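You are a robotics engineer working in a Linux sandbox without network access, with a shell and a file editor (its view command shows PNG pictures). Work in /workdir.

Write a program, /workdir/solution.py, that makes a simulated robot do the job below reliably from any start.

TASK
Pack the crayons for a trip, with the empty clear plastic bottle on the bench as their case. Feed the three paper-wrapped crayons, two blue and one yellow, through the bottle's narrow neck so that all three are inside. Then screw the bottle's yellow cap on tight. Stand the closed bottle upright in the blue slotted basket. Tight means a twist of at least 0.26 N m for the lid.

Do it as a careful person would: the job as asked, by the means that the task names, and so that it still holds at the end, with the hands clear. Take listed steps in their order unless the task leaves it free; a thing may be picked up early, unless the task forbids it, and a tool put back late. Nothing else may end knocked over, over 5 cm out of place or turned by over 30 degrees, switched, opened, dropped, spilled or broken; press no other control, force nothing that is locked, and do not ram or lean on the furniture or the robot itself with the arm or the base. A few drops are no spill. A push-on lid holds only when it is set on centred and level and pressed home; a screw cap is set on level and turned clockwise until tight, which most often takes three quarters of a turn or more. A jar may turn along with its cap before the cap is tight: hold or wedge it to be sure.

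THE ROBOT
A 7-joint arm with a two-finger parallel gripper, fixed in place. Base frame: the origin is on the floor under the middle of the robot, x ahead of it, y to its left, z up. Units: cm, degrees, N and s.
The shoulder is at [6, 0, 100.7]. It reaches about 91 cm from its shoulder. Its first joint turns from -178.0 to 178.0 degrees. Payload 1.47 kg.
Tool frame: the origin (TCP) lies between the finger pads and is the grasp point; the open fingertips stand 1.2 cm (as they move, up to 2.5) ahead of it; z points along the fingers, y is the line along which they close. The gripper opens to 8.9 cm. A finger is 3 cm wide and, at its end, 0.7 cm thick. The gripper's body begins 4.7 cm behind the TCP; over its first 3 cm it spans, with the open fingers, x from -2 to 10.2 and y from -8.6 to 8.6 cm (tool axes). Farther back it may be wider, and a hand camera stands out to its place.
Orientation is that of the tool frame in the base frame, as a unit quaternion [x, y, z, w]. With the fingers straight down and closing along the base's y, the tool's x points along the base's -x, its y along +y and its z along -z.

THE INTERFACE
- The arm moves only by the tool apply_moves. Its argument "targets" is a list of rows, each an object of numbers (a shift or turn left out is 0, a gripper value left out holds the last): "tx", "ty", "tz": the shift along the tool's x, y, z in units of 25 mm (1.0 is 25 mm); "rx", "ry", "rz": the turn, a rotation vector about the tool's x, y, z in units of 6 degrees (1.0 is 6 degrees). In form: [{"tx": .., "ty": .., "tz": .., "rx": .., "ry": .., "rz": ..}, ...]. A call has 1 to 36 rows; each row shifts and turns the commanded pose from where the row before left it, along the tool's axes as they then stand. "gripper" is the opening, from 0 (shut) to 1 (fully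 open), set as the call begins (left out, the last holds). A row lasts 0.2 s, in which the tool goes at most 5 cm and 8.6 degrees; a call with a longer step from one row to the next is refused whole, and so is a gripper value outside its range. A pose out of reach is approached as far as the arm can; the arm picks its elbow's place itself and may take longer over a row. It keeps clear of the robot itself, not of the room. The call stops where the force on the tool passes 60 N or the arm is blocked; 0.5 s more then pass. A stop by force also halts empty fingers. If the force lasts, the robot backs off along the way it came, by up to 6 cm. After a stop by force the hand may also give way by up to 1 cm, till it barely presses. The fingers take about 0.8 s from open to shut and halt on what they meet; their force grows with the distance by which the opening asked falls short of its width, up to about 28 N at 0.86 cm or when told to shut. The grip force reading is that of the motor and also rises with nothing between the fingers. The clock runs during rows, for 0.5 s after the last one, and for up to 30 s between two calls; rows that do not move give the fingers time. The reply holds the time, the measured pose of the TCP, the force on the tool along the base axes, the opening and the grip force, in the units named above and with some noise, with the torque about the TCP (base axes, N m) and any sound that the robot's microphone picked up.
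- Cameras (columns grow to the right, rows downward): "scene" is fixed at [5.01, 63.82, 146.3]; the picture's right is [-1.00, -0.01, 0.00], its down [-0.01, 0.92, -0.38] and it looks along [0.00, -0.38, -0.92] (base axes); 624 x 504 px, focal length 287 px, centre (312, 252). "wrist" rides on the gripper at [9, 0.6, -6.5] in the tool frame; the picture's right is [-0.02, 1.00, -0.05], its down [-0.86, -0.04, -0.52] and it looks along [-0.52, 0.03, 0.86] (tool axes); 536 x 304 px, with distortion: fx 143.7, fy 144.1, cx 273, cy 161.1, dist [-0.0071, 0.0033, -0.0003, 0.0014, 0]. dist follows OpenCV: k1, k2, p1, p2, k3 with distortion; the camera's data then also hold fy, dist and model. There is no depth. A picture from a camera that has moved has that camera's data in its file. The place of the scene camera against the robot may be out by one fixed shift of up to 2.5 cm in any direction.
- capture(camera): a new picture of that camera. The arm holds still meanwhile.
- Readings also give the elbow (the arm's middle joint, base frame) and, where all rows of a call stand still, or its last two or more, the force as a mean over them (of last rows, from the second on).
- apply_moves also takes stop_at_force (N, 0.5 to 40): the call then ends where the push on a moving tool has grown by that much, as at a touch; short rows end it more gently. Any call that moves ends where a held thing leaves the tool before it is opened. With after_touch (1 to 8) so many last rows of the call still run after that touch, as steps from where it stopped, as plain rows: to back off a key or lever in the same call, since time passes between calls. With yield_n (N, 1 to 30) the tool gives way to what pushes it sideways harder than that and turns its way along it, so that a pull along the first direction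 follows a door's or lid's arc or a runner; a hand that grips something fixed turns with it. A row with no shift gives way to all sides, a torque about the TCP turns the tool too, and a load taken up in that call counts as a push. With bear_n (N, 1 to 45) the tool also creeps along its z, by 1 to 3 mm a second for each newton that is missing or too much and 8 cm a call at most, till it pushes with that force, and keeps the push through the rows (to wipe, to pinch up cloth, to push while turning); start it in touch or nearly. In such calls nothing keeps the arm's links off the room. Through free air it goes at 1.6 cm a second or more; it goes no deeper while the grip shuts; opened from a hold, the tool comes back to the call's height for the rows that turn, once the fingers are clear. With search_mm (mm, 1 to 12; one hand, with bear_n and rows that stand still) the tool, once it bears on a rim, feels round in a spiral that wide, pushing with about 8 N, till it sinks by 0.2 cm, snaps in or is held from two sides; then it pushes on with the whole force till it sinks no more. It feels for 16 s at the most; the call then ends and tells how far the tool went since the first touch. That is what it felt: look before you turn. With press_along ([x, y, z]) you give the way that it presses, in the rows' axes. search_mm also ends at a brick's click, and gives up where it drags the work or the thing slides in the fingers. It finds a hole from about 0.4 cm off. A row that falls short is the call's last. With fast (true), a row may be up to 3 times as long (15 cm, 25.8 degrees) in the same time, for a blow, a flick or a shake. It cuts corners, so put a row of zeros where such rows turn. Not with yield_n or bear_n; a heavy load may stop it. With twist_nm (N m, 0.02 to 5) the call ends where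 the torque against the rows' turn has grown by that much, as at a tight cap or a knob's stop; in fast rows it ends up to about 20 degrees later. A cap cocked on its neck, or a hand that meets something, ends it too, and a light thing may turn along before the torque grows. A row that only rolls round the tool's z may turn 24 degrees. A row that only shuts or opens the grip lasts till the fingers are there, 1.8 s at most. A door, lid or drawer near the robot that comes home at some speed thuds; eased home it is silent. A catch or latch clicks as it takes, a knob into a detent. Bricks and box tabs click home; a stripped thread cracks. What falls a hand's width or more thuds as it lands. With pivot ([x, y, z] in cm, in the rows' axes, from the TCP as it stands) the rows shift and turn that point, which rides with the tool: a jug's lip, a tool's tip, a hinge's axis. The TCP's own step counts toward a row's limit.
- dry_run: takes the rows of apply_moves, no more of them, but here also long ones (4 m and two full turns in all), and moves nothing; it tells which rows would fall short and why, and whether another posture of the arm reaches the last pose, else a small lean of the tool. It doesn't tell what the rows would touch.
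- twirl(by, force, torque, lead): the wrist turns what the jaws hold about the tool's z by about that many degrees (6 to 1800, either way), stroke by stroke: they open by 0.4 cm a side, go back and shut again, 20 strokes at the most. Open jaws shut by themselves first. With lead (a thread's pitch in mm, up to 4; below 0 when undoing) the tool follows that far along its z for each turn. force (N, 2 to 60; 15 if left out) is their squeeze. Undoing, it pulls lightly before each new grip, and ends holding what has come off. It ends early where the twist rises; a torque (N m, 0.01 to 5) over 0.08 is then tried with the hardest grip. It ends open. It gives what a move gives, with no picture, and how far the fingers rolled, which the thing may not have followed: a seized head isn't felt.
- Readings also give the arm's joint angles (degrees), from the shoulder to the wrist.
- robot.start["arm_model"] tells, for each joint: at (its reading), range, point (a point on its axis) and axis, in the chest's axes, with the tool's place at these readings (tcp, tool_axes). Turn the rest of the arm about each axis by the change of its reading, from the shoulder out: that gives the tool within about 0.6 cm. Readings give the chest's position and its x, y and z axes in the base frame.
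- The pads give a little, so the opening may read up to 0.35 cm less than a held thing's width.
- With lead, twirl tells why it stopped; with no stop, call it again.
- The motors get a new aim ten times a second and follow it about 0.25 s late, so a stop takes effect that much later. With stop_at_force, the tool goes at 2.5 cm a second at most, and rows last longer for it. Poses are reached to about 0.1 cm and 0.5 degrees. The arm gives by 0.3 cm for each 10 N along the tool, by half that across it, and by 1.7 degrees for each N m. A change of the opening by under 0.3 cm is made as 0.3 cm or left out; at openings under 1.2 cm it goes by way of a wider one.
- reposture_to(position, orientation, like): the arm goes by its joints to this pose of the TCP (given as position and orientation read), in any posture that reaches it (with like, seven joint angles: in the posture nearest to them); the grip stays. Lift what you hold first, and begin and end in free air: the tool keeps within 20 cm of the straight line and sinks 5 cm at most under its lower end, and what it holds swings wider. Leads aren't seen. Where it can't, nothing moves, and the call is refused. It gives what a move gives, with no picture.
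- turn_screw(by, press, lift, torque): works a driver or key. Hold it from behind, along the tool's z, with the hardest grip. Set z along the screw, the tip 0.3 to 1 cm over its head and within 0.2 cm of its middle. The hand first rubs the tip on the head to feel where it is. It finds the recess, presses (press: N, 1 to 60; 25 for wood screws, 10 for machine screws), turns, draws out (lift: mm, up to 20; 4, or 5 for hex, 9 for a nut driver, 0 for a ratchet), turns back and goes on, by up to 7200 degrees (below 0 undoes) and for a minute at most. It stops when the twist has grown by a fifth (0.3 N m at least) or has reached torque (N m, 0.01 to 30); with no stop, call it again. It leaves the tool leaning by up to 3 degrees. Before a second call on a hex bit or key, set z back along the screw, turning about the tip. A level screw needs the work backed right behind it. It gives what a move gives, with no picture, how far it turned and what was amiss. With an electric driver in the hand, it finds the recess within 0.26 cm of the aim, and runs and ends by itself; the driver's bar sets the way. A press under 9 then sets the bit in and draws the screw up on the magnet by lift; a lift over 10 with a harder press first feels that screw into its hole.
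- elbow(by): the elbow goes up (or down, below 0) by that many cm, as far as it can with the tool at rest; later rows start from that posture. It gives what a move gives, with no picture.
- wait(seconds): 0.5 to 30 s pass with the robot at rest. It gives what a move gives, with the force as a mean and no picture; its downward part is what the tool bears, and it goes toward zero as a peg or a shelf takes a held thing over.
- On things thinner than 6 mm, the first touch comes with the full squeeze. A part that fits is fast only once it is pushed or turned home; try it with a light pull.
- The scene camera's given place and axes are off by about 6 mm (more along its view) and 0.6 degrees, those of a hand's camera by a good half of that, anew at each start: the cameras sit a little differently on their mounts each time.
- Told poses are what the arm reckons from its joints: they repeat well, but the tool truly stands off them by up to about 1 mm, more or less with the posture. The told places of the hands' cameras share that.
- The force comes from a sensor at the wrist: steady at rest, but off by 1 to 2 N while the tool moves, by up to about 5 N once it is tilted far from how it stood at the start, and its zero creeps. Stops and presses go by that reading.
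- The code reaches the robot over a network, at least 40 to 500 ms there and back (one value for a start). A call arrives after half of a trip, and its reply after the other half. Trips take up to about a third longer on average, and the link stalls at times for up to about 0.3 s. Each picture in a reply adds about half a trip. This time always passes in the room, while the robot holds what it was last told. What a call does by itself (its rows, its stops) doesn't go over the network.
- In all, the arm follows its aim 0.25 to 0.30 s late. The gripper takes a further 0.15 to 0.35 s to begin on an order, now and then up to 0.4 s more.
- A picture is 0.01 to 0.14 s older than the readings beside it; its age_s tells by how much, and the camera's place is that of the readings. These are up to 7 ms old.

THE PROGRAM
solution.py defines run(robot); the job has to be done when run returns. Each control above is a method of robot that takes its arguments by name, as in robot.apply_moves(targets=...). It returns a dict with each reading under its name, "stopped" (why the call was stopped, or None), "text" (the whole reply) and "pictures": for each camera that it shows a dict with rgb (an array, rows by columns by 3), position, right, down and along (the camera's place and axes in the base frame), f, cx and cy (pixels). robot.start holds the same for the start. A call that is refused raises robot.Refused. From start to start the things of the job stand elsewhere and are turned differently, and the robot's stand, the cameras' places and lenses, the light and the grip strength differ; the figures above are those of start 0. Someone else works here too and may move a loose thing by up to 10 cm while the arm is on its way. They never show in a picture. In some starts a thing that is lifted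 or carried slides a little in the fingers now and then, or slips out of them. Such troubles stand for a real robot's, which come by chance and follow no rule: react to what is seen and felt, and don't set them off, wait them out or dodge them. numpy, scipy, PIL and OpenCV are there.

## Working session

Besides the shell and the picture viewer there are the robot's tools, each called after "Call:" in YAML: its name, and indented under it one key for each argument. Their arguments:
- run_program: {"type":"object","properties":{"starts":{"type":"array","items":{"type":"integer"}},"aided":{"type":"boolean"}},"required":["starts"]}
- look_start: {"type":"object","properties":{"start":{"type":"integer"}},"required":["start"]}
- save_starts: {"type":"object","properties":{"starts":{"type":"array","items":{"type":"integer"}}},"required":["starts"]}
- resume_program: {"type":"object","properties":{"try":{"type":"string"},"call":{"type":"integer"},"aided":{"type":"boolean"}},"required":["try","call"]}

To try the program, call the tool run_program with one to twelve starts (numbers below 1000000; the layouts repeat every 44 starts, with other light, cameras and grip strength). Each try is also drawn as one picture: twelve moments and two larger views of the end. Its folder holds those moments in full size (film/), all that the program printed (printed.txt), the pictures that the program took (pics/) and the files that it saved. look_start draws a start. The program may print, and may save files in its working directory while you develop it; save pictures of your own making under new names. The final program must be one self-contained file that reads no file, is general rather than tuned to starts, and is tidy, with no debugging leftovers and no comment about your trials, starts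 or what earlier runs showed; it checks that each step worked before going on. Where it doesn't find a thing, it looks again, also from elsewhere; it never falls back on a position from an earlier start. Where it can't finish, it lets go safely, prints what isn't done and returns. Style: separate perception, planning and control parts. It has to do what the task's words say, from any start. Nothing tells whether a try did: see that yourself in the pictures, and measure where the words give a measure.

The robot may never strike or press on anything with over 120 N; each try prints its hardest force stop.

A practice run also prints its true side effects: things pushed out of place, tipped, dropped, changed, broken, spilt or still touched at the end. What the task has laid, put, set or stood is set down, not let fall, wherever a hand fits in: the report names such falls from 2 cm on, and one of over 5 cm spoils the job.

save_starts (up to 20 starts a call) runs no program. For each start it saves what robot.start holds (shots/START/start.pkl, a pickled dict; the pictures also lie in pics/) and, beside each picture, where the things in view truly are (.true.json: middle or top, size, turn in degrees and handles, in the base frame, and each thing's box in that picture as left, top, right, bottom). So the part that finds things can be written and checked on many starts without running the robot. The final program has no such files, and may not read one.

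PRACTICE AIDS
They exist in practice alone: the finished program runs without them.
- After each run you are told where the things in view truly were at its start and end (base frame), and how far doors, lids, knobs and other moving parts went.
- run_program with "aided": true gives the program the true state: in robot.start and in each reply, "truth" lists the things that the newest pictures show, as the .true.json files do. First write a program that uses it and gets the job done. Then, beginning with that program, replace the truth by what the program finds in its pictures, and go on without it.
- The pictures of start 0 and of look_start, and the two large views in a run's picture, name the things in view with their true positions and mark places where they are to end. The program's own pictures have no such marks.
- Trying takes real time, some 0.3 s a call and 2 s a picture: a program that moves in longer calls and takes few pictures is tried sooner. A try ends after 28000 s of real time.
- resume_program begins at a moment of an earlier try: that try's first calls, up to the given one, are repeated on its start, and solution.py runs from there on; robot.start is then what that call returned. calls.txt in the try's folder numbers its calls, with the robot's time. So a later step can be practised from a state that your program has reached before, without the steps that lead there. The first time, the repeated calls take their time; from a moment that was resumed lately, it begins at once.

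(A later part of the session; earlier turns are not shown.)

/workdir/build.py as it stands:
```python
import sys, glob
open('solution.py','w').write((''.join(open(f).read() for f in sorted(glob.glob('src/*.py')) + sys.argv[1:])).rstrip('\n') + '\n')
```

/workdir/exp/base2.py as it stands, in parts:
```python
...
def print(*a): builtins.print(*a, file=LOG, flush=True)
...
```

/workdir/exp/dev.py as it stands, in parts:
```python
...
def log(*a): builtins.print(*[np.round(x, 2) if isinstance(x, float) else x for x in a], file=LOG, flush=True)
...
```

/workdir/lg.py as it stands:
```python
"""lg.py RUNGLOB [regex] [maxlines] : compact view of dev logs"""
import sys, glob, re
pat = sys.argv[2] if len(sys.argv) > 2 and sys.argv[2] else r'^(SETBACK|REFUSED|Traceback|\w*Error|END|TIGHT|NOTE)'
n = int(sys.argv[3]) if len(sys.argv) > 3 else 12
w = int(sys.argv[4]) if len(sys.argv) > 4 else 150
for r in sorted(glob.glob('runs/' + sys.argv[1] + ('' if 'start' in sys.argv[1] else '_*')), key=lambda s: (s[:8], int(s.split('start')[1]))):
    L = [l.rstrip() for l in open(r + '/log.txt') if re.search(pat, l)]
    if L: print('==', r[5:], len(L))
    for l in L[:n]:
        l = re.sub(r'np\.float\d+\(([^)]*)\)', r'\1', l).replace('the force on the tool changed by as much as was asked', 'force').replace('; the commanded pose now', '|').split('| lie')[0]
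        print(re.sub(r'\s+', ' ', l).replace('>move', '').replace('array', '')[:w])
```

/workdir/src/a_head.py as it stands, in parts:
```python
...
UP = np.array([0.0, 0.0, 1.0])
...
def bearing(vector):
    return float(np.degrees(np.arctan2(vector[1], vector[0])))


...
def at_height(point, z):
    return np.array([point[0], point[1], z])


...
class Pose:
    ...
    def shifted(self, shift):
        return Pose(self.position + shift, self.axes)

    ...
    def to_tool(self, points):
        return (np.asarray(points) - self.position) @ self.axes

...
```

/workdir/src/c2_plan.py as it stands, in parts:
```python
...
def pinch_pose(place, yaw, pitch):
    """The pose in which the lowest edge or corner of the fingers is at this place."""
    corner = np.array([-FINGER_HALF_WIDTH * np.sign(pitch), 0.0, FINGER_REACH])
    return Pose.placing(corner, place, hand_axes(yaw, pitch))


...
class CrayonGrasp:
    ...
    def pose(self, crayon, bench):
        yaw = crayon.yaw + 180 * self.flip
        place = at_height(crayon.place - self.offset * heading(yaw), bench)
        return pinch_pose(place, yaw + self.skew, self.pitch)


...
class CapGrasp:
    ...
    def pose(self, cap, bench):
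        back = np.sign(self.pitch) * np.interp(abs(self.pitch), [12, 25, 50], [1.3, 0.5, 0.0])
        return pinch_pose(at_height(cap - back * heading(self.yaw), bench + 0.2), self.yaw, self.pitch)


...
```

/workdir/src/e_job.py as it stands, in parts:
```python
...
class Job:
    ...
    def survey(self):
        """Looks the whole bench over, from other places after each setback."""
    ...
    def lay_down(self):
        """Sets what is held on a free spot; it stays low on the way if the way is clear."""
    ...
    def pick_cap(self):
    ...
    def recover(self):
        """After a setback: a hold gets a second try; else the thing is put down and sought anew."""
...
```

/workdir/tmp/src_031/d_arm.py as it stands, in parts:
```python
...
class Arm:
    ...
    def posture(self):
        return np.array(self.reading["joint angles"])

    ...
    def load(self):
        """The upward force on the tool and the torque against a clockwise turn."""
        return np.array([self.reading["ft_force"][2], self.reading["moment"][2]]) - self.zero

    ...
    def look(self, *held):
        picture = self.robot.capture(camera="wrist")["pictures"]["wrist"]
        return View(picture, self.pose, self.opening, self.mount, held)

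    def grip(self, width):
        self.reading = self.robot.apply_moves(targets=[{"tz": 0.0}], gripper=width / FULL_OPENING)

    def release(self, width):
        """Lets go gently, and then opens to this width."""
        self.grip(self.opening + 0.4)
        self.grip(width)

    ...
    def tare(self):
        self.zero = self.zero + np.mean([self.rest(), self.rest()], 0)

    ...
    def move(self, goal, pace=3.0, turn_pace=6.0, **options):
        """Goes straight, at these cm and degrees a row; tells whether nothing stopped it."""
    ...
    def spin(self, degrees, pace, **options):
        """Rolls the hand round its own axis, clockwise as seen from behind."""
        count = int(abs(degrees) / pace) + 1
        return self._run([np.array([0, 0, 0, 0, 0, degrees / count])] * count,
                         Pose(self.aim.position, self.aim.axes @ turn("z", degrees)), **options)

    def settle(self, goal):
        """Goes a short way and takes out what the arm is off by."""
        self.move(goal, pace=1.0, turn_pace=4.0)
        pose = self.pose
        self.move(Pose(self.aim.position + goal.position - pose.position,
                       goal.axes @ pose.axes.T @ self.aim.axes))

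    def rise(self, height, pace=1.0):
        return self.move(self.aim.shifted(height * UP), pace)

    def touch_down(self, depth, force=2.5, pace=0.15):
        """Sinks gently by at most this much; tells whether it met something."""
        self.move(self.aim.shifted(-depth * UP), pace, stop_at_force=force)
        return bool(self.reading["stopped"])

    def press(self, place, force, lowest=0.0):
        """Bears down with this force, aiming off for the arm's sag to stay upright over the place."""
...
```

```bash
cd /workdir && awk '$1>=222 && $1<=272 && $1+0==$1' runs/035_start4/log.txt | sed 's/set_cap_on>//; s/tighten>//; s/run_cap_down>//; s/regrip_cap>//; s/wind_back>//' | grep -v "tare\|settle" | cut -c1-110
```

```text
222 282.2 pick_cap>take>grip [39.01 45.02 78.98] F [-0.3 -0.2  0.1] Mz -0.01 op 3.17  
223    shot 79 pick_cap>take>look  HELD lid [-0.01 -0.03  2.08] tilt 0
224 284.1 go_to>withdraw>move [38.96 45.04 82.96] F [-0.3  0.3 -0.4] Mz -0.01 op 3.17  
225 286.5 go_to>withdraw>move [ 34.26  38.77 108.68] F [-0.2  0.1 -0.5] Mz -0.01 op 3.17  
226 289.0 go_to>swing [ 20.65  44.34 108.71] F [ 0.   0.  -0.3] Mz 0.0 op 3.12 q[  57   -2   13   99    0   82
227 289.9 follow><genexpr>>move [ 20.64  44.36 105.94] F [-0.2  0.2  0.3] Mz -0.01 op 3.12  
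228    shot 80 sight_bottle>look  HELD lid [0.   0.05 1.64] tilt 1
233 297.9 touch_down>move [20.37 43.98 99.86] F [-0.1 -0.2  0.3] Mz -0.01 op 3.12  stopped in row 13: the forc
234 299.1 follow><genexpr>>move [ 20.35  43.96 100.19] F [-0.2  0.  -0.6] Mz -0.01 op 3.12  
235 301.6 follow><genexpr>>move [ 19.56  43.28 100.46] F [-0.9  0.2  0.2] Mz -0.05 op 3.12  
236 303.0 follow><genexpr>>move [19.57 43.3  99.85] F [-0.4 -0.1  0.2] Mz -0.01 op 3.12  
237 305.3 follow><genexpr>>move [20.4  43.94 99.91] F [-0.2  0.2  0.2] Mz -0.02 op 3.12  
238 307.7 follow><genexpr>>move [21.06 44.59 99.58] F [-0.2 -0.1 -0.2] Mz 0.0 op 3.12  
239 308.9 follow><genexpr>>move [20.74 44.37 99.6 ] F [-0.3  0.  -0.5] Mz -0.01 op 3.12  
240 310.9 touch_down>move [20.79 44.33 99.21] F [-0.4 -0.2  0. ] Mz -0.01 op 3.12  stopped in row 6: the force
241 311.7 press>move [20.81 44.31 99.2 ] F [-0.5 -1.1  3.6] Mz -0.01 op 3.12  
242 314.1 spin [20.78 44.38 99.19] F [0.5 0.3 3.1] Mz 0.01 op 3.12  
243 315.0 press>move [20.84 44.37 99.18] F [0.1 0.3 5.9] Mz 0.0 op 3.12  
244 317.4 spin [20.82 44.31 99.09] F [ 0.  -0.5  4.6] Mz 0.01 op 3.12  
245 318.2 press>move [20.78 44.33 99.08] F [ 0.3 -0.9  8. ] Mz 0.0 op 3.12  
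246 320.7 spin [20.76 44.37 98.98] F [-0.3  0.1  6.2] Mz 0.0 op 3.12  
247 321.5 press>move [20.79 44.33 98.99] F [-0.4  0.9  2.2] Mz -0.02 op 3.12  
248 322.7 release>grip [20.78 44.33 98.85] F [-0.3  0.1 -0.5] Mz -0.01 op 3.52  
249 324.0 release>grip [20.79 44.34 98.86] F [-0.3  0.1 -0.6] Mz -0.01 op 4.63  
250 327.4 spin [20.76 44.31 98.85] F [-0.5  0.1 -0.5] Mz -0.01 op 4.63  
255 332.7 grip [20.77 44.3  99.8 ] F [-0.5 -0.1 -0.3] Mz -0.01 op 3.17  
256 333.6 press>move [20.79 44.35 99.79] F [-0.7 -0.9  3.8] Mz -0.01 op 3.17  
257 334.4 press>move [20.79 44.46 99.8 ] F [-1.1 -0.6  5.6] Mz -0.02 op 3.17  
258 336.6 spin [20.86 44.47 99.76] F [-0.4  0.3  4.6] Mz 0.02 op 3.17  
259 337.7 press>move [20.81 44.39 99.76] F [0.4 1.4 6.2] Mz 0.0 op 3.17  
260 338.5 press>move [20.81 44.3  99.76] F [0.3 1.4 8.9] Mz 0.0 op 3.17  
261 340.7 spin [20.74 44.2  99.71] F [-0.2  0.4  9.6] Mz 0.05 op 3.17  
262 341.6 press>move [20.77 44.29 99.73] F [-0.6  0.  11.1] Mz 0.0 op 3.17  
263 343.8 spin [20.78 44.43 99.72] F [-0.7  0.  10.8] Mz 0.04 op 3.17  
264 345.0 press>move [20.69 44.32 99.73] F [-1.3  0.   2.5] Mz -0.02 op 3.17  
265 346.6 release>grip [20.73 44.22 99.55] F [-0.5 -0.1 -0.1] Mz 0.0 op 3.52  
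266 347.8 release>grip [20.73 44.22 99.55] F [-0.4  0.  -0.2] Mz -0.01 op 4.63  
267 351.1 spin [20.75 44.3  99.53] F [-0.4  0.3 -0.6] Mz -0.01 op 4.63  
272 356.4 grip [20.75 44.42 99.87] F [-0.6  0.3 -0.3] Mz -0.01 op 3.17  
```

```bash
cd /workdir && cat > exp/stick.py <<'EOF'

def _run(robot):
    job = Job(robot); arm = job.arm; axis = arm.pose.position
    top = at_height(axis, 98.0)
    def lid():
        arm.look(); t = [t for t in SPY.truth if t['name'] == 'lid'][0]; b = [t for t in SPY.truth if t['name'] == 'water bottle'][0]
        return arm.pose.to_tool(t['centre']), t['tilt'], 'rel', (t['yaw'] - b['yaw']) % 360, 'bottle', b['yaw'], 'z', t['centre'][2], arm.opening
    yaw = bearing(top - job.shoulder) + 140
    log('NOTE start', *lid())
    for P in (5, 7, 9):
        arm.press(top, P); arm.spin(100, 12.0); log('NOTE spun', P, *lid())
    for k in range(5):
        arm.press(top, 2); arm.release(4.6); l = lid(); log('NOTE released', *l)
        if abs(l[0][1]) > 0.4: return
        arm.spin(-(arm.posture[6] + 140), 22.0); arm.settle(pinch_pose(top - 0.65 * UP, yaw, 0)); arm.tare(); log('NOTE back', *lid())
        arm.grip(0); arm.release(4.6); l = lid(); log('NOTE pinch only', *l)
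        if abs(l[0][1]) > 0.4: return
        arm.grip(0)
        for P in (6, 9, 12):
            arm.press(top, P); arm.spin(90, 12.0); log('NOTE spun', P, *lid())
EOF
python3 build.py exp/dev.py exp/stick.py
```

```text
(no output)
```

Call:
resume_program:
  try: "035_start4"
  call: 240
  aided: true

```text
start 4: the program ran to its end; ended at 340 s after 27 calls; force stops 0; side effects: the hand isn't clear of bottle/cap; picture: runs/040_start4/film.png
truly, at the start (base frame, cm): crayon middle [19.4, 36.9, 76.7], turned 147.0 degrees; bottle top [29.5, 52.4, 76.7], turned 93.0 degrees; crayon middle [17.0, 52.8, 76.7], turned 41.0 degrees; crayon middle [6.9, 66.6, 76.7], turned 31.0 degrees; water bottle middle [29.5, 52.4, 86.9], turned 93.0 degrees; blue waste basket top [54.7, 41.0, 76.7], turned 52.0 degrees
truly, at the end (base frame, cm): crayon middle [22.1, 43.9, 81.1], turned -16.0 degrees; crayon middle [21.3, 42.6, 81.1], turned 73.0 degrees; crayon middle [20.9, 43.8, 80.5], turned -145.0 degrees; water bottle middle [21.0, 43.8, 86.9], turned 38.0 degrees; blue waste basket top [54.7, 41.0, 76.7], turned 52.0 degrees; lid middle [21.0, 43.8, 97.3], turned 161.0 degrees; paper ball middle [44.5, 58.1, 78.4], turned 7.0 degrees; waste basket middle [54.7, 41.0, 86.8], turned 52.0 degrees; outer folded bag strip middle [37.1, 69.3, 77.5], its own corners [[25.6, 65.2, 76.3], [34.8, 57.4, 76.3], [41.7, 65.5, 76.3], [32.6, 73.3, 76.3]], 37% lying open; bin bag roll middle [38.4, 70.8, 78.2], turned -41.0 degrees; inner folded bag strip middle [38.4, 70.8, 77.9], its own corners [[32.7, 73.4, 76.3], [41.8, 65.6, 76.3], [43.2, 67.2, 76.4], [34.1, 75.0, 76.4]], 15% lying open; green basket's bag middle [20.2, 83.6, 90.1]; waste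 basket middle [20.3, 83.6, 86.8], turned 49.0 degrees; green basket's bag drawstring middle [20.3, 84.5, 90.4]; orange peel middle [20.3, 83.5, 84.3], turned 120.0 degrees; wad of stained kitchen paper middle [20.4, 83.7, 80.2], turned 135.0 degrees
```

```bash
cd /workdir; python3 lg.py 040 "^[A-Z]" 60 200
```

```text
== 040_start4 7
NOTE start [-0.04 0.06 1.59] 1 rel 6.0 bottle 94.0 z 97.6 3.12
NOTE spun 5 [-0.08 -0.05 1.6 ] 1 rel 307.0 bottle 53.0 z 97.5 3.12
NOTE spun 7 [-0.2 -0.02 1.6 ] 0 rel 217.0 bottle 43.0 z 97.4 3.12
NOTE spun 9 [-0.12 0.04 1.59] 0 rel 123.0 bottle 38.0 z 97.3 3.12
NOTE released [-0.06 0.05 1.47] 0 rel 123.0 bottle 38.0 z 97.3 4.63
NOTE back [0.09 0. 2.55] 0 rel 123.0 bottle 38.0 z 97.3 4.63
NOTE pinch only [ 0.11 -0.57 2.56] 0 rel 123.0 bottle 38.0 z 97.3 4.63
```

```bash
cd /workdir && cat > exp/stick.py <<'EOF'

def _run(robot):
    job = Job(robot); arm = job.arm
    def lid():
        arm.look(); t = [t for t in SPY.truth if t['name'] == 'lid'][0]
        return arm.pose.to_tool(t['centre']), t['tilt'], np.array(t['centre']), t['yaw']
    if arm.opening < 4:
        top = arm.pose.position
        for P in (7, 7, 9): arm.press(top, P); arm.spin(95, 12.0)
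        arm.press(top, 2); arm.release(4.6)
    arm.spin(-(arm.posture[6] + 100), 22.0); yaw = bearing(arm.pose.axes[:, 0])
    l = lid(); z = l[2][2] + 0.65
    for depth, width in ((1.6, 0), (0.65, 2.8), (0.65, 0)):
        out = []
        for k in range(10):
            arm.settle(pinch_pose(at_height(l[2], z - depth), yaw - 7 * k, 0))
            arm.grip(width); o, f = arm.opening, arm.reading['gripper_force']; arm.grip(3.55); o2 = arm.opening; arm.grip(4.6); l = lid()
            out.append('%.2f/%.0f:%.1f' % (o, (l[3] - yaw + 7 * k) % 22.5, l[0][1]) + ('*' if o2 < 3.42 else ''))
            if abs(l[0][1]) > 0.4 or o2 < 3.42:
                arm.rise(0.6, 0.2); m = lid(); arm.rise(-0.6, 0.2)
                if m[2][2] > l[2][2] + 0.3: log('NOTE', depth, width, f, *out, 'STUCK'); return
                l = lid()
        log('NOTE', depth, width, f, *out)
    arm.rise(4)
EOF
python3 build.py exp/dev.py exp/stick.py
```

```text
(no output)
```

Call:
resume_program:
  try: "035_start4"
  call: 240
  aided: true

```text
start 4: the program crashed; ended at 554 s after 239 calls; force stops 0; side effects: bottle tipped; picture: runs/041_start4/film.png
truly, at the start (base frame, cm): crayon middle [19.4, 36.9, 76.7], turned 147.0 degrees; bottle top [29.5, 52.4, 76.7], turned 93.0 degrees; crayon middle [17.0, 52.8, 76.7], turned 41.0 degrees; crayon middle [6.9, 66.6, 76.7], turned 31.0 degrees; water bottle middle [29.5, 52.4, 86.9], turned 93.0 degrees; blue waste basket top [54.7, 41.0, 76.7], turned 52.0 degrees
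truly, at the end (base frame, cm): water bottle middle [-17.6, 34.3, 3.4], turned 111.0 degrees; blue waste basket top [54.7, 41.0, 76.7], turned 52.0 degrees; paper ball middle [44.5, 58.1, 78.4], turned 7.0 degrees; waste basket middle [54.7, 41.0, 86.8], turned 52.0 degrees; outer folded bag strip middle [37.1, 69.3, 77.5], its own corners [[25.6, 65.2, 76.3], [34.8, 57.4, 76.3], [41.7, 65.5, 76.3], [32.6, 73.3, 76.3]], 37% lying open; bin bag roll middle [38.4, 70.8, 78.2], turned -41.0 degrees; inner folded bag strip middle [38.4, 70.8, 77.9], its own corners [[32.7, 73.4, 76.3], [41.8, 65.6, 76.3], [43.2, 67.2, 76.4], [34.1, 75.0, 76.4]], 15% lying open; green basket's bag middle [20.2, 83.6, 90.1]
Traceback (most recent call last):
  File "solution.py", line 1667, in run
    try: _run(SPY)
         ~~~~^^^^^
  File "solution.py", line 1688, in _run
    arm.grip(width); o, f = arm.opening, arm.reading['gripper_force']; arm.grip(3.55); o2 = arm.opening; arm.grip(4.6); l = lid()
                                                                                                                            ~~~^^
  File "solution.py", line 1676, in lid
    arm.look(); t = [t for t in SPY.truth if t['name'] == 'lid'][0]
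                    ~~~~~~~~~~~~~~~~~~~~~~~~~~~~~~~~~~~~~~~~~~~~^^^
IndexError: list index out of range
```

```bash
cd /workdir; python3 lg.py 041 "^[A-Z]" 60 220
```

```text
== 041_start4 4
NOTE 1.6 0 28.0 3.12/5:-0.2 3.17/11:0.7 3.17/18:0.1 3.12/2:-0.5 3.12/8:-0.8 3.24/15:-0.7 3.17/22:-0.8 3.12/7:-0.8 3.12/14:0.4 3.17/21:-0.1
NOTE 0.65 2.8 18.5 3.17/3:-0.1 3.17/10:-0.1 3.17/17:0.1 3.12/1:0.0 3.12/8:0.1 3.17/15:-0.2 3.12/22:0.0 3.17/6:0.5 3.12/13:-0.0 3.17/20:-0.0
Traceback (most recent call last):
IndexError: list index out of range
```

```bash
cd /workdir && python3 - <<'EOF'
import pickle,numpy as np
from scipy.spatial.transform import Rotation as R
S=pickle.load(open('runs/041_start4/shots.pkl','rb'))
for i,s in enumerate(S):
    if 22<i<38: continue
    T={t['name']:t for t in s['truth']}
    if 'lid' in T:
        l,b=T['lid'],T['water bottle']; p=(np.array(l['centre'])-s['position'])@R.from_quat(s['orientation']).as_matrix()
        print(i,s['n'],'hz',s['position'][2],p.round(2),l['centre'],b['centre'],l['tilt'],b['yaw'],(l['yaw']-b['yaw'])%360)
EOF
tail -32 runs/041_start4/log.txt | head -18 | cut -c1-140
```

```text
0 15 hz 98.83 [ 0.02 -0.18  1.53] [20.8, 44.1, 97.3] [20.8, 44.1, 86.9] 0 54.0 121.0
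1 21 hz 98.84 [-0.06 -0.22  1.54] [20.8, 43.9, 97.3] [20.8, 43.9, 86.9] 0 54.0 122.0
2 27 hz 98.91 [0.11 0.69 1.61] [20.9, 44.6, 97.3] [20.9, 44.7, 86.9] 1 53.0 122.0
3 29 hz 99.49 [0.07 0.75 2.19] [20.9, 44.6, 97.3] [20.9, 44.7, 87.0] 1 53.0 122.0
4 31 hz 98.91 [0.07 0.71 1.61] [20.9, 44.6, 97.3] [20.9, 44.7, 86.9] 1 53.0 122.0
5 37 hz 98.85 [0.02 0.07 1.55] [20.9, 44.6, 97.3] [20.9, 44.6, 86.9] 0 53.0 122.0
6 43 hz 98.85 [ 0.02 -0.54  1.55] [20.6, 44.2, 97.3] [20.6, 44.2, 86.9] 0 53.0 122.0
7 45 hz 99.48 [ 0.01 -0.52  2.18] [20.6, 44.2, 97.3] [20.6, 44.2, 86.9] 0 53.0 122.0
8 47 hz 98.88 [ 0.02 -0.54  1.58] [20.6, 44.2, 97.3] [20.6, 44.2, 86.9] 0 53.0 122.0
9 53 hz 98.85 [ 0.03 -0.78  1.45] [20.1, 43.6, 97.4] [19.8, 43.2, 87.0] 3 53.0 121.0
10 55 hz 99.44 [-0.05 -0.83  2.04] [20.1, 43.5, 97.4] [19.5, 42.9, 87.1] 5 53.0 121.0
11 57 hz 98.84 [-0.12 -0.82  1.44] [20.2, 43.5, 97.4] [19.6, 42.9, 87.1] 5 53.0 121.0
12 63 hz 98.79 [-0.06 -0.74  1.39] [19.7, 42.9, 97.4] [19.3, 42.6, 87.0] 3 53.0 121.0
13 65 hz 99.39 [-0.06 -0.72  1.99] [19.7, 42.9, 97.4] [19.2, 42.5, 87.0] 3 53.0 121.0
14 67 hz 98.82 [-0.06 -0.74  1.42] [19.7, 42.9, 97.4] [19.2, 42.5, 87.0] 3 53.0 121.0
15 73 hz 98.84 [-0.05 -0.76  1.44] [19.1, 42.4, 97.4] [18.9, 42.2, 87.0] 2 53.0 121.0
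16 75 hz 99.53 [-0.02 -0.77  2.13] [19.1, 42.4, 97.4] [18.9, 42.1, 87.0] 2 53.0 121.0
17 77 hz 98.91 [-0.11 -0.69  1.51] [19.2, 42.4, 97.4] [18.9, 42.1, 87.0] 2 53.0 121.0
18 83 hz 98.8 [-0.09 -0.84  1.5 ] [18.6, 41.9, 97.3] [18.6, 41.9, 86.9] 0 52.0 122.0
19 85 hz 99.4 [-0.1  -0.82  2.1 ] [18.6, 41.9, 97.3] [18.6, 41.9, 86.9] 0 52.0 122.0
20 87 hz 98.78 [-0.12 -0.84  1.48] [18.6, 41.9, 97.3] [18.6, 41.9, 86.9] 0 52.0 122.0
21 93 hz 98.81 [0.03 0.42 1.51] [19.0, 42.1, 97.3] [19.0, 42.1, 86.9] 0 52.0 122.0
22 95 hz 99.46 [-0.06  0.42  2.16] [19.0, 42.1, 97.3] [19.0, 42.1, 86.9] 0 52.0 122.0
38 179 hz 99.8 [0.07 0.05 2.5 ] [19.3, 42.4, 97.3] [19.3, 42.4, 86.9] 0 52.0 122.0
39 185 hz 99.8 [-0.04 -0.4   2.5 ] [19.2, 42.0, 97.3] [19.2, 42.0, 86.9] 0 52.0 122.0
40 191 hz 99.8 [-0.08  0.    2.5 ] [19.2, 42.0, 97.3] [19.2, 42.0, 86.9] 0 52.0 122.0
41 197 hz 99.8 [0.01 0.03 2.5 ] [19.2, 42.0, 97.3] [19.2, 42.0, 86.9] 0 52.0 122.0
42 203 hz 99.82 [-0.09 -0.5   2.52] [18.9, 41.6, 97.3] [18.9, 41.6, 86.9] 0 52.0 122.0
43 205 hz 100.4 [-0.09 -0.47  3.1 ] [18.9, 41.6, 97.3] [18.9, 41.6, 86.9] 0 52.0 122.0
44 207 hz 99.79 [-0.14 -0.53  2.49] [18.9, 41.6, 97.3] [18.9, 41.6, 86.9] 0 52.0 122.0
45 213 hz 99.83 [ 0.01 -0.08  2.53] [18.9, 41.6, 97.3] [18.9, 41.6, 86.9] 0 52.0 122.0
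46 219 hz 99.82 [ 0.08 -0.85  2.52] [18.2, 41.2, 97.3] [18.0, 41.1, 87.0] 1 52.0 122.0
47 221 hz 100.39 [ 0.18 -0.98  2.99] [18.0, 41.2, 97.4] [17.6, 40.9, 87.0] 3 52.0 122.0
48 223 hz 100.16 [ 0.16 -0.57  2.76] [18.3, 41.5, 97.4] [17.7, 41.1, 87.1] 4 52.0 122.0
49 229 hz 99.78 [-0.12 -0.8   2.38] [17.7, 41.0, 97.4] [17.4, 40.8, 87.0] 2 52.0 121.0
50 231 hz 100.4 [-0.26 -1.27  3.1 ] [17.3, 40.7, 97.3] [17.2, 40.6, 86.9] 0 52.0 121.0
51 233 hz 100.22 [-0.3  -1.44  2.92] [17.2, 40.7, 97.3] [17.2, 40.6, 86.9] 0 52.0 122.0
221    shot 47 lid>look  HELD lid [ 0.18 -0.98  2.99] tilt 3
222 538.0 rise>move [ 18.87  41.66 100.16] F [-0.8 -0.2  5.4] Mz -0.01 op 4.72  
223    shot 48 lid>look  HELD lid [ 0.16 -0.57  2.76] tilt 4
224 539.2 settle>move [18.21 41.51 99.78] F [-0.4 -0.1 -0.1] Mz -0.01 op 4.63  
225 540.1 settle>move [18.33 41.54 99.78] F [-0.4 -0.1 -0.1] Mz -0.01 op 4.63  
226 541.3 grip [18.37 41.45 99.78] F [-0.4  0.1 -0.1] Mz -0.01 op 3.17  
227 542.5 grip [18.37 41.45 99.78] F [-0.5  0.1 -0.1] Mz -0.01 op 3.55  
228 543.8 grip [18.37 41.45 99.78] F [-0.5  0.  -0.2] Mz -0.01 op 4.56  
229    shot 49 lid>look  HELD lid [-0.12 -0.8   2.38] tilt 2
230 545.2 rise>move [ 18.34  41.47 100.4 ] F [-0.2 -0.3 -0.2] Mz -0.01 op 4.56  
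231    shot 50 lid>look  HELD lid [-0.26 -1.27  3.1 ] tilt 0
232 546.6 rise>move [ 18.38  41.58 100.22] F [-0.7 -1.1  5.9] Mz 0.0 op 4.6  
233    shot 51 lid>look  HELD lid [-0.3  -1.44  2.92] tilt 0
234 547.8 settle>move [ 17.22  40.83 100.09] F [-0.5  0.1  5.8] Mz 0.02 op 4.63  
235 548.7 settle>move [17.13 40.67 99.82] F [-0.3 -0.1  3.9] Mz 0.0 op 4.68  
236 550.8 grip [ 17.11  40.73 100.35] F [-2.  -0.8 13.1] Mz -0.01 op 2.28  
237 552.6 grip [ 17.1   40.73 100.38] F [-0.6  0.   0. ] Mz -0.01 op 3.52  
238 553.8 grip [ 17.11  40.73 100.38] F [-0.5 -0.1 -0.1] Mz -0.01 op 4.63  heard: thud, thud
```

```bash
cd /workdir && cat > exp/stick.py <<'EOF'

def _run(robot):
    job = Job(robot); arm = job.arm
    def lid():
        arm.look(); t = [t for t in SPY.truth if t['name'] == 'lid'][0]
        return arm.pose.to_tool(t['centre']), t['tilt'], np.array(t['centre']), t['yaw']
    arm.release(4.6)
    yaw = bearing(arm.pose.axes[:, 0])
    l = lid(); z = l[2][2] + 0.65; c = arm.pose.position
    for depth, width in ((1.6, 0), (0.65, 0), (1.6, 2.8)):
        out = []
        for k in range(10):
            if abs(l[0][1]) < 0.5: arm.move(pinch_pose(at_height(c, z - depth), yaw - 7 * k, 0), 0.5)
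            arm.grip(width); o, f = arm.opening, arm.reading['gripper_force']; arm.grip(3.55); o2 = arm.opening; arm.grip(4.6); l = lid()
            out.append('%.2f:%.1f' % (o, l[0][1]) + ('*' if o2 < 3.42 else ''))
        log('NOTE', depth, width, f, *out)
EOF
python3 build.py exp/dev.py exp/stick.py
```

```text
(no output)
```

Call:
resume_program:
  try: "031_start6"
  call: 272
  aided: true

```text
start 6: the program ran to its end; ended at 517 s after 153 calls; force stops 0; side effects: the hand isn't clear of bottle; picture: runs/042_start6/film.png
truly, at the start (base frame, cm): crayon middle [48.5, 19.7, 76.9], turned -115.0 degrees; bottle top [61.4, 28.3, 76.9], turned 118.0 degrees; crayon middle [48.3, 52.7, 76.9], turned 165.0 degrees; crayon middle [50.4, 40.2, 76.9], turned -31.0 degrees; water bottle middle [61.4, 28.3, 87.2], turned 118.0 degrees
truly, at the end (base frame, cm): crayon middle [48.4, -19.7, 81.0], turned 106.0 degrees; crayon middle [49.5, -19.5, 81.2], turned -12.0 degrees; crayon middle [49.3, -20.5, 81.2], turned 69.0 degrees; water bottle middle [48.9, -19.7, 87.2], turned 28.0 degrees; lid middle [48.9, -19.7, 97.5], turned -178.0 degrees; waste basket middle [72.2, -12.6, 87.1], turned -11.0 degrees; paper ball middle [79.0, -28.0, 78.7], turned 6.0 degrees
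```

```bash
cd /workdir; python3 lg.py 042 "^[A-Z]" 60 220
```

```text
== 042_start6 3
NOTE 1.6 0 27.9 3.15:-0.0 3.12:-0.0 3.08:-0.0 3.15:-0.0 3.12:-0.1 3.12:-0.1 3.12:-0.0 3.15:-0.0 3.12:-0.0 3.12:-0.0
NOTE 0.65 0 28.0 3.15:-0.0 3.15:-0.0 3.12:-0.0 3.15:-0.0 3.12:-0.0 3.12:-0.0 3.15:-0.1 3.15:-0.0 3.12:-0.0 3.12:-0.0
NOTE 1.6 2.8 17.9 3.15:-0.0 3.12:-0.0 3.12:-0.0 3.15:-0.0 3.12:-0.0 3.12:-0.0 3.12:-0.0 3.15:-0.0 3.12:-0.0 3.12:-0.0
```

```bash
cd /workdir
cat > exp/stick2.py <<'EOF'

def _run(robot):
    job = Job(robot); arm = job.arm; job.survey()
    def lid():
        arm.look(); t = [t for t in SPY.truth if t['name'] == 'lid'][0]
        return arm.pose.to_tool(t['centre']), t['tilt'], np.array(t['centre']), t['yaw']
    for _ in range(6):
        try:
            if job.hold and job.hold.final: break
            if job.must_look: job.survey()
            job.lay_down() if job.hold else job.pick_cap()
        except Setback as e: log('SETBACK', e); job.recover()
    else: return
    for width in (2.8, 0):
        out = []
        for k in range(8):
            arm.grip(width); o, f = arm.opening, arm.reading['gripper_force']; arm.grip(3.55); o2 = arm.opening; arm.grip(4.6); l = lid()
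            out.append('%.2f:%.1f' % (o, l[0][1]) + ('*' if o2 < 3.42 else ''))
            if abs(l[0][1]) < 0.3: arm.spin(-7 * np.sign(arm.posture[6]), 8)
        log('NOTE', width, f, *out)
    arm.grip(0); arm.tare(); z = arm.pose.position[2]; p = arm.pose.position
    arm.release(4.6); arm.rise(0.6); arm.grip(0); z = arm.pose.position[2]; out = []
    for P in (15, 25, 33, 40):
        ok = arm.press(p, P, z - 0.4); out.append('%d:%.2f' % (P, arm.pose.position[2] - z))
        if not ok: break
    arm.press(p, 2); log('NOTE slide', *out); arm.release(4.6); arm.rise(4)
EOF
python3 build.py exp/dev.py exp/stick2.py
```

```text
(no output)
```

Call:
run_program:
  starts: [4,3,48,92,7,9]
  aided: true

```text
start 4: the program ran to its end; ended at 167 s after 151 calls; force stops 0; side effects: bottle tipped; picture: runs/043_start4/film.png
truly, at the start (base frame, cm): crayon middle [19.4, 36.9, 76.7], turned 147.0 degrees; bottle top [29.5, 52.4, 76.7], turned 93.0 degrees; crayon middle [17.0, 52.8, 76.7], turned 41.0 degrees; crayon middle [6.9, 66.6, 76.7], turned 31.0 degrees; water bottle middle [29.5, 52.4, 86.9], turned 93.0 degrees; blue waste basket top [54.7, 41.0, 76.7], turned 52.0 degrees
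truly, at the end (base frame, cm): crayon middle [19.4, 36.9, 76.7], turned 147.0 degrees; bottle top [30.6, 54.8, 79.5], turned -180.0 degrees; crayon middle [17.0, 52.8, 76.7], turned 41.0 degrees; crayon middle [6.9, 66.6, 76.7], turned 31.0 degrees; water bottle middle [30.5, 65.0, 79.5], turned -180.0 degrees; blue waste basket top [54.7, 41.0, 76.7], turned 52.0 degrees; lid middle [38.9, 44.8, 76.9], turned 4.0 degrees; paper ball middle [44.5, 58.1, 78.4], turned 7.0 degrees; waste basket middle [54.7, 41.0, 86.8], turned 52.0 degrees; outer folded bag strip middle [37.1, 69.3, 77.5], its own corners [[25.6, 65.2, 76.3], [34.8, 57.4, 76.3], [41.7, 65.5, 76.3], [32.6, 73.3, 76.3]], 37% lying open; bin bag roll middle [38.4, 70.8, 78.2], turned -41.0 degrees; inner folded bag strip middle [38.4, 70.8, 77.9], its own corners [[32.7, 73.4, 76.3], [41.8, 65.6, 76.3], [43.2, 67.2, 76.4], [34.1, 75.0, 76.4]], 15% lying open; orange peel middle [53.1, 69.3, 76.9], turned 59.0 degrees; sponge middle [44.5, 79.8, 77.9]; orange peel middle [20.3, 83.5, 84.3], turned 120.0 degrees; wad of stained kitchen paper middle [20.4, 83.7, 80.2], turned 135.0 degrees

start 3: the program ran to its end; ended at 222 s after 176 calls; force stops 0; side effects: none; picture: runs/043_start3/film.png
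truly, at the start (base frame, cm): crayon middle [25.6, 52.7, 77.4], turned 2.0 degrees; bottle top [36.9, 24.8, 77.4], turned 95.0 degrees; crayon middle [9.2, 64.7, 77.4], turned -11.0 degrees; crayon middle [29.4, 41.6, 77.4], turned 18.0 degrees; water bottle middle [36.9, 24.8, 87.6], turned 95.0 degrees
truly, at the end (base frame, cm): crayon middle [25.6, 52.7, 77.4], turned 2.0 degrees; bottle top [36.9, 24.8, 77.4], turned 95.0 degrees; crayon middle [9.2, 64.7, 77.4], turned -11.0 degrees; crayon middle [29.4, 41.6, 77.4], turned 18.0 degrees; water bottle middle [36.9, 24.8, 87.6], turned 95.0 degrees; lid middle [51.6, 8.6, 77.6], turned 110.0 degrees; waste basket middle [62.5, 29.0, 87.5], turned 41.0 degrees; paper ball middle [79.1, 19.5, 79.0], turned 19.0 degrees; paper ball middle [50.9, 42.1, 79.3], turned -9.0 degrees; orange peel middle [84.1, 31.0, 77.6], turned 155.0 degrees

start 48: the program ran to its end; ended at 164 s after 149 calls; force stops 0; side effects: bottle tipped; picture: runs/043_start48/film.png
truly, at the start (base frame, cm): crayon middle [19.4, 36.9, 76.7], turned 147.0 degrees; bottle top [29.5, 52.4, 76.7], turned 93.0 degrees; crayon middle [17.0, 52.8, 76.7], turned 41.0 degrees; crayon middle [6.9, 66.6, 76.7], turned 31.0 degrees; water bottle middle [29.5, 52.4, 86.9], turned 93.0 degrees; blue waste basket top [54.7, 41.0, 76.7], turned 52.0 degrees
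truly, at the end (base frame, cm): crayon middle [19.4, 36.9, 76.7], turned 147.0 degrees; bottle top [30.0, 54.7, 79.5], turned -179.0 degrees; crayon middle [17.0, 52.8, 76.7], turned 41.0 degrees; crayon middle [6.9, 66.6, 76.7], turned 31.0 degrees; water bottle middle [29.7, 65.0, 79.5], turned -179.0 degrees; blue waste basket top [54.7, 41.0, 76.7], turned 52.0 degrees; lid middle [38.7, 44.8, 76.9], turned 2.0 degrees; paper ball middle [44.5, 58.1, 78.4], turned 7.0 degrees; waste basket middle [54.7, 41.0, 86.8], turned 52.0 degrees; outer folded bag strip middle [37.1, 69.3, 77.5], its own corners [[25.7, 65.2, 76.3], [34.8, 57.4, 76.3], [41.7, 65.5, 76.3], [32.6, 73.3, 76.3]], 37% lying open; bin bag roll middle [38.4, 70.8, 78.2], turned -41.0 degrees; inner folded bag strip middle [38.4, 70.8, 77.9], its own corners [[32.7, 73.3, 76.3], [41.8, 65.5, 76.3], [43.2, 67.2, 76.4], [34.1, 75.0, 76.4]], 15% lying open; orange peel middle [53.1, 69.3, 76.9], turned 59.0 degrees; paper ball middle [70.1, 31.6, 78.2], turned 67.0 degrees; sponge middle [44.5, 79.8, 77.9]; orange peel middle [75.4, 46.2, 76.9], turned 149.0 degrees

start 92: the program ran to its end; ended at 173 s after 152 calls; force stops 0; side effects: none; picture: runs/043_start92/film.png
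truly, at the start (base frame, cm): crayon middle [19.4, 36.9, 76.7], turned 147.0 degrees; bottle top [29.5, 52.4, 76.7], turned 93.0 degrees; crayon middle [17.0, 52.8, 76.7], turned 41.0 degrees; crayon middle [6.9, 66.6, 76.7], turned 31.0 degrees; water bottle middle [29.5, 52.4, 86.9], turned 93.0 degrees; blue waste basket top [54.7, 41.0, 76.7], turned 52.0 degrees; green basket's bag middle [20.2, 83.6, 90.1]
truly, at the end (base frame, cm): crayon middle [19.4, 36.9, 76.7], turned 147.0 degrees; bottle top [30.9, 56.5, 76.7], turned 121.0 degrees; crayon middle [17.0, 52.8, 76.7], turned 41.0 degrees; crayon middle [6.9, 66.6, 76.7], turned 31.0 degrees; water bottle middle [30.9, 56.5, 86.9], turned 121.0 degrees; blue waste basket top [54.7, 41.0, 76.7], turned 52.0 degrees; lid middle [38.9, 44.6, 76.9], turned 3.0 degrees; paper ball middle [44.5, 58.1, 78.4], turned 7.0 degrees; waste basket middle [54.7, 41.0, 86.8], turned 52.0 degrees; outer folded bag strip middle [37.1, 69.3, 77.5], its own corners [[25.7, 65.2, 76.3], [34.8, 57.4, 76.3], [41.7, 65.5, 76.3], [32.6, 73.3, 76.3]], 37% lying open; bin bag roll middle [38.4, 70.8, 78.2], turned -41.0 degrees; inner folded bag strip middle [38.4, 70.8, 77.9], its own corners [[32.7, 73.3, 76.3], [41.8, 65.5, 76.3], [43.2, 67.2, 76.4], [34.1, 75.0, 76.4]], 15% lying open; orange peel middle [53.1, 69.3, 76.9], turned 59.0 degrees; paper ball middle [70.1, 31.6, 78.2], turned 67.0 degrees; sponge middle [44.5, 79.8, 77.9]; orange peel middle [75.4, 46.2, 76.9], turned 149.0 degrees

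start 7: the program ran to its end; ended at 170 s after 151 calls; force stops 0; side effects: none; picture: runs/043_start7/film.png
truly, at the start (base frame, cm): crayon middle [32.3, 32.7, 75.8], turned 42.0 degrees; bottle top [29.7, 55.6, 75.8], turned 130.0 degrees; crayon middle [19.4, 47.2, 75.8], turned -144.0 degrees; crayon middle [0.4, 61.7, 75.8], turned -159.0 degrees; water bottle middle [29.7, 55.6, 86.1], turned 130.0 degrees; waste basket middle [53.1, 40.6, 85.9], turned 33.0 degrees; lid middle [33.9, 41.7, 76.1], turned 74.0 degrees
truly, at the end (base frame, cm): crayon middle [32.3, 32.7, 75.8], turned 42.0 degrees; bottle top [29.7, 55.6, 75.8], turned 130.0 degrees; crayon middle [19.4, 47.2, 75.8], turned -144.0 degrees; crayon middle [0.4, 61.7, 75.8], turned -159.0 degrees; water bottle middle [29.7, 55.6, 86.1], turned 130.0 degrees; lid middle [33.9, 41.4, 76.1], turned 75.0 degrees; waste basket middle [53.1, 40.6, 85.9], turned 33.0 degrees; paper ball middle [42.3, 59.4, 77.5], turned 40.0 degrees; orange peel middle [54.0, 61.5, 76.0], turned 47.0 degrees; outer folded bag strip middle [36.2, 70.7, 76.6], its own corners [[24.7, 66.7, 75.4], [33.7, 58.8, 75.4], [40.8, 66.8, 75.5], [31.8, 74.7, 75.5]], 37% lying open; bin bag roll middle [37.6, 72.2, 77.3], turned -42.0 degrees; inner folded bag strip middle [37.6, 72.1, 77.0], its own corners [[31.9, 74.8, 75.5], [40.8, 66.8, 75.5], [42.3, 68.4, 75.5], [33.3, 76.4, 75.5]], 15% lying open; paper cup middle [58.2, 72.5, 81.4], turned 31.0 degrees; orange peel middle [77.4, 48.4, 76.0], turned -175.0 degrees; paper ball middle [69.9, 67.4, 77.8], turned -29.0 degrees

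start 9: the program ran to its end; ended at 216 s after 163 calls; force stops 0; side effects: none; picture: runs/043_start9/film.png
truly, at the start (base frame, cm): crayon middle [19.8, 33.7, 75.8], turned 57.0 degrees; bottle top [33.2, 41.0, 75.8], turned 166.0 degrees; crayon middle [16.8, 56.4, 75.8], turned -33.0 degrees; crayon middle [31.3, 32.5, 75.8], turned 128.0 degrees; water bottle middle [33.2, 41.0, 86.1], turned 166.0 degrees; blue waste basket top [54.4, 28.8, 75.8], turned 29.0 degrees
truly, at the end (base frame, cm): crayon middle [19.8, 33.7, 75.8], turned 57.0 degrees; bottle top [33.2, 41.0, 75.8], turned 166.0 degrees; crayon middle [31.3, 32.5, 75.8], turned 128.0 degrees; water bottle middle [33.2, 41.0, 86.1], turned 166.0 degrees; blue waste basket top [54.4, 28.8, 75.8], turned 29.0 degrees; lid middle [42.7, 12.8, 76.1], turned 29.0 degrees; waste basket middle [54.4, 28.8, 85.9], turned 29.0 degrees; paper ball middle [41.9, 39.5, 77.7], turned -33.0 degrees; paper ball middle [70.8, 27.4, 77.4], turned -25.0 degrees; orange peel middle [72.8, 36.3, 76.0], turned -158.0 degrees
```

```bash
cd /workdir; python3 lg.py 043 "^(NOTE|SETB|\w*Error)" 60 220
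```

```text
== 043_start3 3
NOTE 2.8 18.3 3.17:-0.1 3.17:-0.0 3.07:-0.1 3.12:-0.1 3.17:-0.1 3.12:-0.1 3.12:-0.0 3.17:-0.0
NOTE 0 27.8 3.17:-0.0 3.12:-0.0 3.12:-0.0 3.17:-0.0 3.17:0.0 3.12:0.0 3.12:0.0 3.17:0.0
NOTE slide 15:0.03 25:0.03 33:0.01 40:0.00
== 043_start4 3
NOTE 2.8 18.5 3.12:0.1 3.12:0.1 3.17:0.0 3.12:0.1 3.17:0.0 3.12:0.0 3.17:0.1 3.12:0.0
NOTE 0 27.7 3.12:-0.0 3.17:0.0 3.17:0.0 3.12:-0.0 3.12:-0.1 3.17:-0.1 3.12:-0.1 3.12:-0.1
NOTE slide 15:0.00 25:0.00 33:-0.03 40:-0.04
== 043_start7 3
NOTE 2.8 16.7 3.17:-0.0 3.14:-0.1 3.17:-0.0 3.14:0.0 3.17:-0.2 3.14:-0.0 3.17:-0.1 3.14:-0.0
NOTE 0 27.8 3.17:-0.1 3.14:-0.0 3.17:-0.0 3.14:-0.0 3.17:-0.1 3.14:-0.0 3.17:-0.0 3.14:-0.0
NOTE slide 15:0.01 25:-0.05 33:-0.05 40:-0.06
== 043_start9 3
NOTE 2.8 18.8 3.12:0.1 3.16:0.1 3.16:0.1 3.12:0.1 3.12:0.1 3.16:0.1 3.12:0.1 3.12:0.1
NOTE 0 28.2 3.12:0.1 3.16:0.1 3.12:0.0 3.12:0.0 3.16:0.0 3.16:0.0 3.16:0.0 3.16:0.1
NOTE slide 15:0.00 25:-0.01 33:-0.02 40:-0.02
== 043_start48 3
NOTE 2.8 16.4 3.12:0.0 3.12:-0.0 3.17:0.0 3.12:0.0 3.12:0.0 3.12:-0.0 3.17:0.1 3.12:-0.0
NOTE 0 28.1 3.12:0.0 3.17:0.0 3.17:0.0 3.12:0.0 3.12:0.0 3.17:-0.0 3.12:-0.0 3.12:-0.0
NOTE slide 15:0.00 25:0.00 33:0.00 40:-0.01
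== 043_start92 3
NOTE 2.8 18.7 3.12:-0.0 3.12:-0.0 3.16:0.0 3.12:0.0 3.12:0.0 3.12:0.0 3.16:0.0 3.12:0.0
NOTE 0 27.7 3.12:0.0 3.16:0.0 3.16:-0.0 3.12:0.0 3.12:-0.0 3.16:-0.1 3.12:-0.0 3.12:-0.0
NOTE slide 15:0.00 25:-0.02 33:-0.03 40:-0.04
```

```bash
cd /workdir && cat > exp/stick.py <<'EOF'

def _run(robot):
    job = Job(robot); arm = job.arm; c = arm.pose.position
    def lid():
        arm.look(); t = [t for t in SPY.truth if t['name'] == 'lid'][0]; b = [t for t in SPY.truth if t['name'] == 'water bottle'][0]
        return arm.pose.to_tool(t['centre']), t['tilt'], np.array(t['centre']), (t['yaw'] - b['yaw']) % 360
    def trials(width, n=8):
        out = []
        for k in range(n):
            arm.grip(width); o, f = arm.opening, arm.reading['gripper_force']; arm.grip(3.55); o2 = arm.opening; arm.grip(4.6); l = lid()
            out.append('%.2f:%.1f' % (o, l[0][1]) + ('*' if o2 < 3.42 else ''))
            if abs(l[0][1]) < 0.5: arm.spin(-7, 8)
        log('NOTE', width, f, l[3], *out)
    if c[1] < 0:
        arm.press(c, 12); arm.spin(-35, 5)
    else:
        for P in (7, 7, 9): arm.press(c, P); arm.spin(90, 12.0)
        arm.press(c, 30); arm.spin(35, 3.0)
    arm.press(c, 2)
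    trials(0); trials(0)
EOF
python3 build.py exp/dev.py exp/stick.py
```

```text
(no output)
```

Call:
resume_program:
  try: "031_start6"
  call: 272
  aided: true

```text
start 6: the program ran to its end; ended at 445 s after 85 calls; force stops 0; side effects: the hand isn't clear of bottle; picture: runs/044_start6/film.png
truly, at the start (base frame, cm): crayon middle [48.5, 19.7, 76.9], turned -115.0 degrees; bottle top [61.4, 28.3, 76.9], turned 118.0 degrees; crayon middle [48.3, 52.7, 76.9], turned 165.0 degrees; crayon middle [50.4, 40.2, 76.9], turned -31.0 degrees; water bottle middle [61.4, 28.3, 87.2], turned 118.0 degrees
truly, at the end (base frame, cm): crayon middle [48.4, -19.8, 81.0], turned 108.0 degrees; crayon middle [49.5, -19.4, 81.2], turned -10.0 degrees; crayon middle [49.3, -20.5, 81.2], turned 68.0 degrees; water bottle middle [48.9, -19.7, 87.2], turned 29.0 degrees; lid middle [48.9, -19.7, 97.6], turned -142.0 degrees; waste basket middle [72.2, -12.6, 87.1], turned -11.0 degrees; paper ball middle [79.0, -28.0, 78.7], turned 6.0 degrees
```

Call:
resume_program:
  try: "035_start4"
  call: 240
  aided: true

```text
start 4: the program ran to its end; ended at 404 s after 80 calls; force stops 0; side effects: bottle/cap is still touched; picture: runs/045_start4/film.png
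truly, at the start (base frame, cm): crayon middle [19.4, 36.9, 76.7], turned 147.0 degrees; bottle top [29.5, 52.4, 76.7], turned 93.0 degrees; crayon middle [17.0, 52.8, 76.7], turned 41.0 degrees; crayon middle [6.9, 66.6, 76.7], turned 31.0 degrees; water bottle middle [29.5, 52.4, 86.9], turned 93.0 degrees; blue waste basket top [54.7, 41.0, 76.7], turned 52.0 degrees
truly, at the end (base frame, cm): crayon middle [20.3, 44.9, 81.0], turned -3.0 degrees; crayon middle [20.1, 43.9, 80.6], turned 54.0 degrees; crayon middle [19.3, 44.3, 80.6], turned -133.0 degrees; water bottle middle [19.8, 44.1, 87.0], turned 46.0 degrees; blue waste basket top [54.7, 41.0, 76.7], turned 52.0 degrees; lid middle [19.9, 44.2, 97.3], turned 157.0 degrees; paper ball middle [44.5, 58.1, 78.4], turned 7.0 degrees; waste basket middle [54.7, 41.0, 86.8], turned 52.0 degrees; outer folded bag strip middle [37.1, 69.3, 77.5], its own corners [[25.6, 65.2, 76.3], [34.8, 57.4, 76.3], [41.7, 65.5, 76.3], [32.6, 73.3, 76.3]], 37% lying open; bin bag roll middle [38.4, 70.8, 78.2], turned -41.0 degrees; inner folded bag strip middle [38.4, 70.8, 77.9], its own corners [[32.7, 73.4, 76.3], [41.8, 65.6, 76.3], [43.2, 67.2, 76.4], [34.1, 75.0, 76.4]], 15% lying open; green basket's bag middle [20.2, 83.6, 90.1]; waste basket middle [20.3, 83.6, 86.8], turned 49.0 degrees; green basket's bag drawstring middle [20.3, 84.5, 90.4]; orange peel middle [20.3, 83.5, 84.3], turned 120.0 degrees; wad of stained kitchen paper middle [20.4, 83.7, 80.2], turned 135.0 degrees
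```

```bash
cd /workdir; python3 lg.py 04[45] "^(NOTE|SETB|\w*Error)" 60 220
```

```text
== 044_start6 2
NOTE 0 28.4 189.0 3.15:-0.0 3.15:0.0 3.12:0.0 3.12:0.0 3.15:0.0 3.12:-0.0 3.12:0.0 3.15:0.0
NOTE 0 27.5 189.0 3.15:-0.0 3.15:-0.0 3.15:-0.0 3.15:-0.0 3.15:-0.0 3.15:0.0 3.15:0.0 3.15:0.0
== 045_start4 2
NOTE 0 28.1 110.0 3.12:0.0 3.12:0.0 3.12:0.8 3.17:0.8 3.17:0.8 3.17:0.7 3.17:0.8 3.17:0.8
NOTE 0 27.6 111.0 3.17:0.8 3.17:0.8 3.17:0.8 3.17:0.8 3.17:0.8 3.17:0.8 3.17:0.8 3.17:0.8
```

```bash
cd /workdir && grep -m2 "set_cap_on>release" runs/031_start3/log.txt | cut -c1-100; cat > exp/stick.py <<'EOF'

def _run(robot):
    job = Job(robot); arm = job.arm; c = arm.pose.position
    def lid():
        arm.look(); t = [t for t in SPY.truth if t['name'] == 'lid'][0]
        return arm.pose.to_tool(t['centre']), t['tilt'], np.array(t['centre'])
    def trials(width, n=8):
        out = []
        for k in range(n):
            arm.grip(width); o, f = arm.opening, arm.reading['gripper_force']; arm.grip(3.55); o2 = arm.opening; arm.grip(4.6); l = lid()
            out.append('%.2f:%.1f' % (o, l[0][1]) + ('*' if o2 < 3.42 else ''))
            if abs(l[0][1]) < 0.5: arm.spin(-7 * np.sign(arm.posture[6]), 8)
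        log('NOTE', width, f, l[0], *out)
    if c[2] > 103:
        arm.move(arm.aim.shifted(np.array([-8, 9, 0]))); arm.spin(60, 20); arm.rise(-25, 2); log('NOTE', lid()); arm.touch_down(3); log('NOTE', lid())
    trials(0); trials(0)
EOF
python3 build.py exp/dev.py exp/stick.py
```

```text
274 392.7 set_cap_on>release>grip [36.93 24.78 99.45] F [-0.1  0.2  0.1] Mz 0.0 op 3.53  
275 394.0 set_cap_on>release>grip [36.93 24.78 99.45] F [-0.1  0.3 -0.1] Mz 0.0 op 4.61  
```

Call:
resume_program:
  try: "035_start4"
  call: 228
  aided: true

```text
start 4: the program ran to its end; ended at 382 s after 86 calls; force stops 0; side effects: the hand isn't clear of bottle/cap; picture: runs/046_start4/film.png
truly, at the start (base frame, cm): crayon middle [19.4, 36.9, 76.7], turned 147.0 degrees; bottle top [29.5, 52.4, 76.7], turned 93.0 degrees; crayon middle [17.0, 52.8, 76.7], turned 41.0 degrees; crayon middle [6.9, 66.6, 76.7], turned 31.0 degrees; water bottle middle [29.5, 52.4, 86.9], turned 93.0 degrees; blue waste basket top [54.7, 41.0, 76.7], turned 52.0 degrees
truly, at the end (base frame, cm): crayon middle [21.2, 45.5, 81.2], turned 53.0 degrees; bottle top [20.7, 44.3, 76.7], turned 93.0 degrees; crayon middle [22.1, 44.5, 81.2], turned 177.0 degrees; crayon middle [20.5, 44.2, 80.5], turned -94.0 degrees; water bottle middle [20.7, 44.3, 86.9], turned 93.0 degrees; blue waste basket top [54.7, 41.0, 76.7], turned 52.0 degrees; lid middle [12.6, 53.2, 76.9], turned 38.0 degrees; outer folded bag strip middle [37.1, 69.3, 77.5], its own corners [[25.6, 65.2, 76.3], [34.8, 57.4, 76.3], [41.7, 65.5, 76.3], [32.6, 73.3, 76.3]], 37% lying open; inner folded bag strip middle [38.4, 70.8, 77.9], its own corners [[32.7, 73.4, 76.3], [41.8, 65.6, 76.3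], [43.2, 67.2, 76.4], [34.1, 75.0, 76.4]], 15% lying open; bin bag roll middle [38.4, 70.8, 78.2], turned -41.0 degrees; wad of stained kitchen paper middle [20.4, 83.7, 80.2], turned 135.0 degrees; orange peel middle [20.3, 83.5, 84.3], turned 120.0 degrees; paper ball middle [44.5, 58.1, 78.4], turned 7.0 degrees; waste basket middle [20.3, 83.6, 86.8], turned 49.0 degrees; green basket's bag middle [20.2, 83.6, 90.1]; green basket's bag drawstring middle [20.3, 84.5, 90.4]
```

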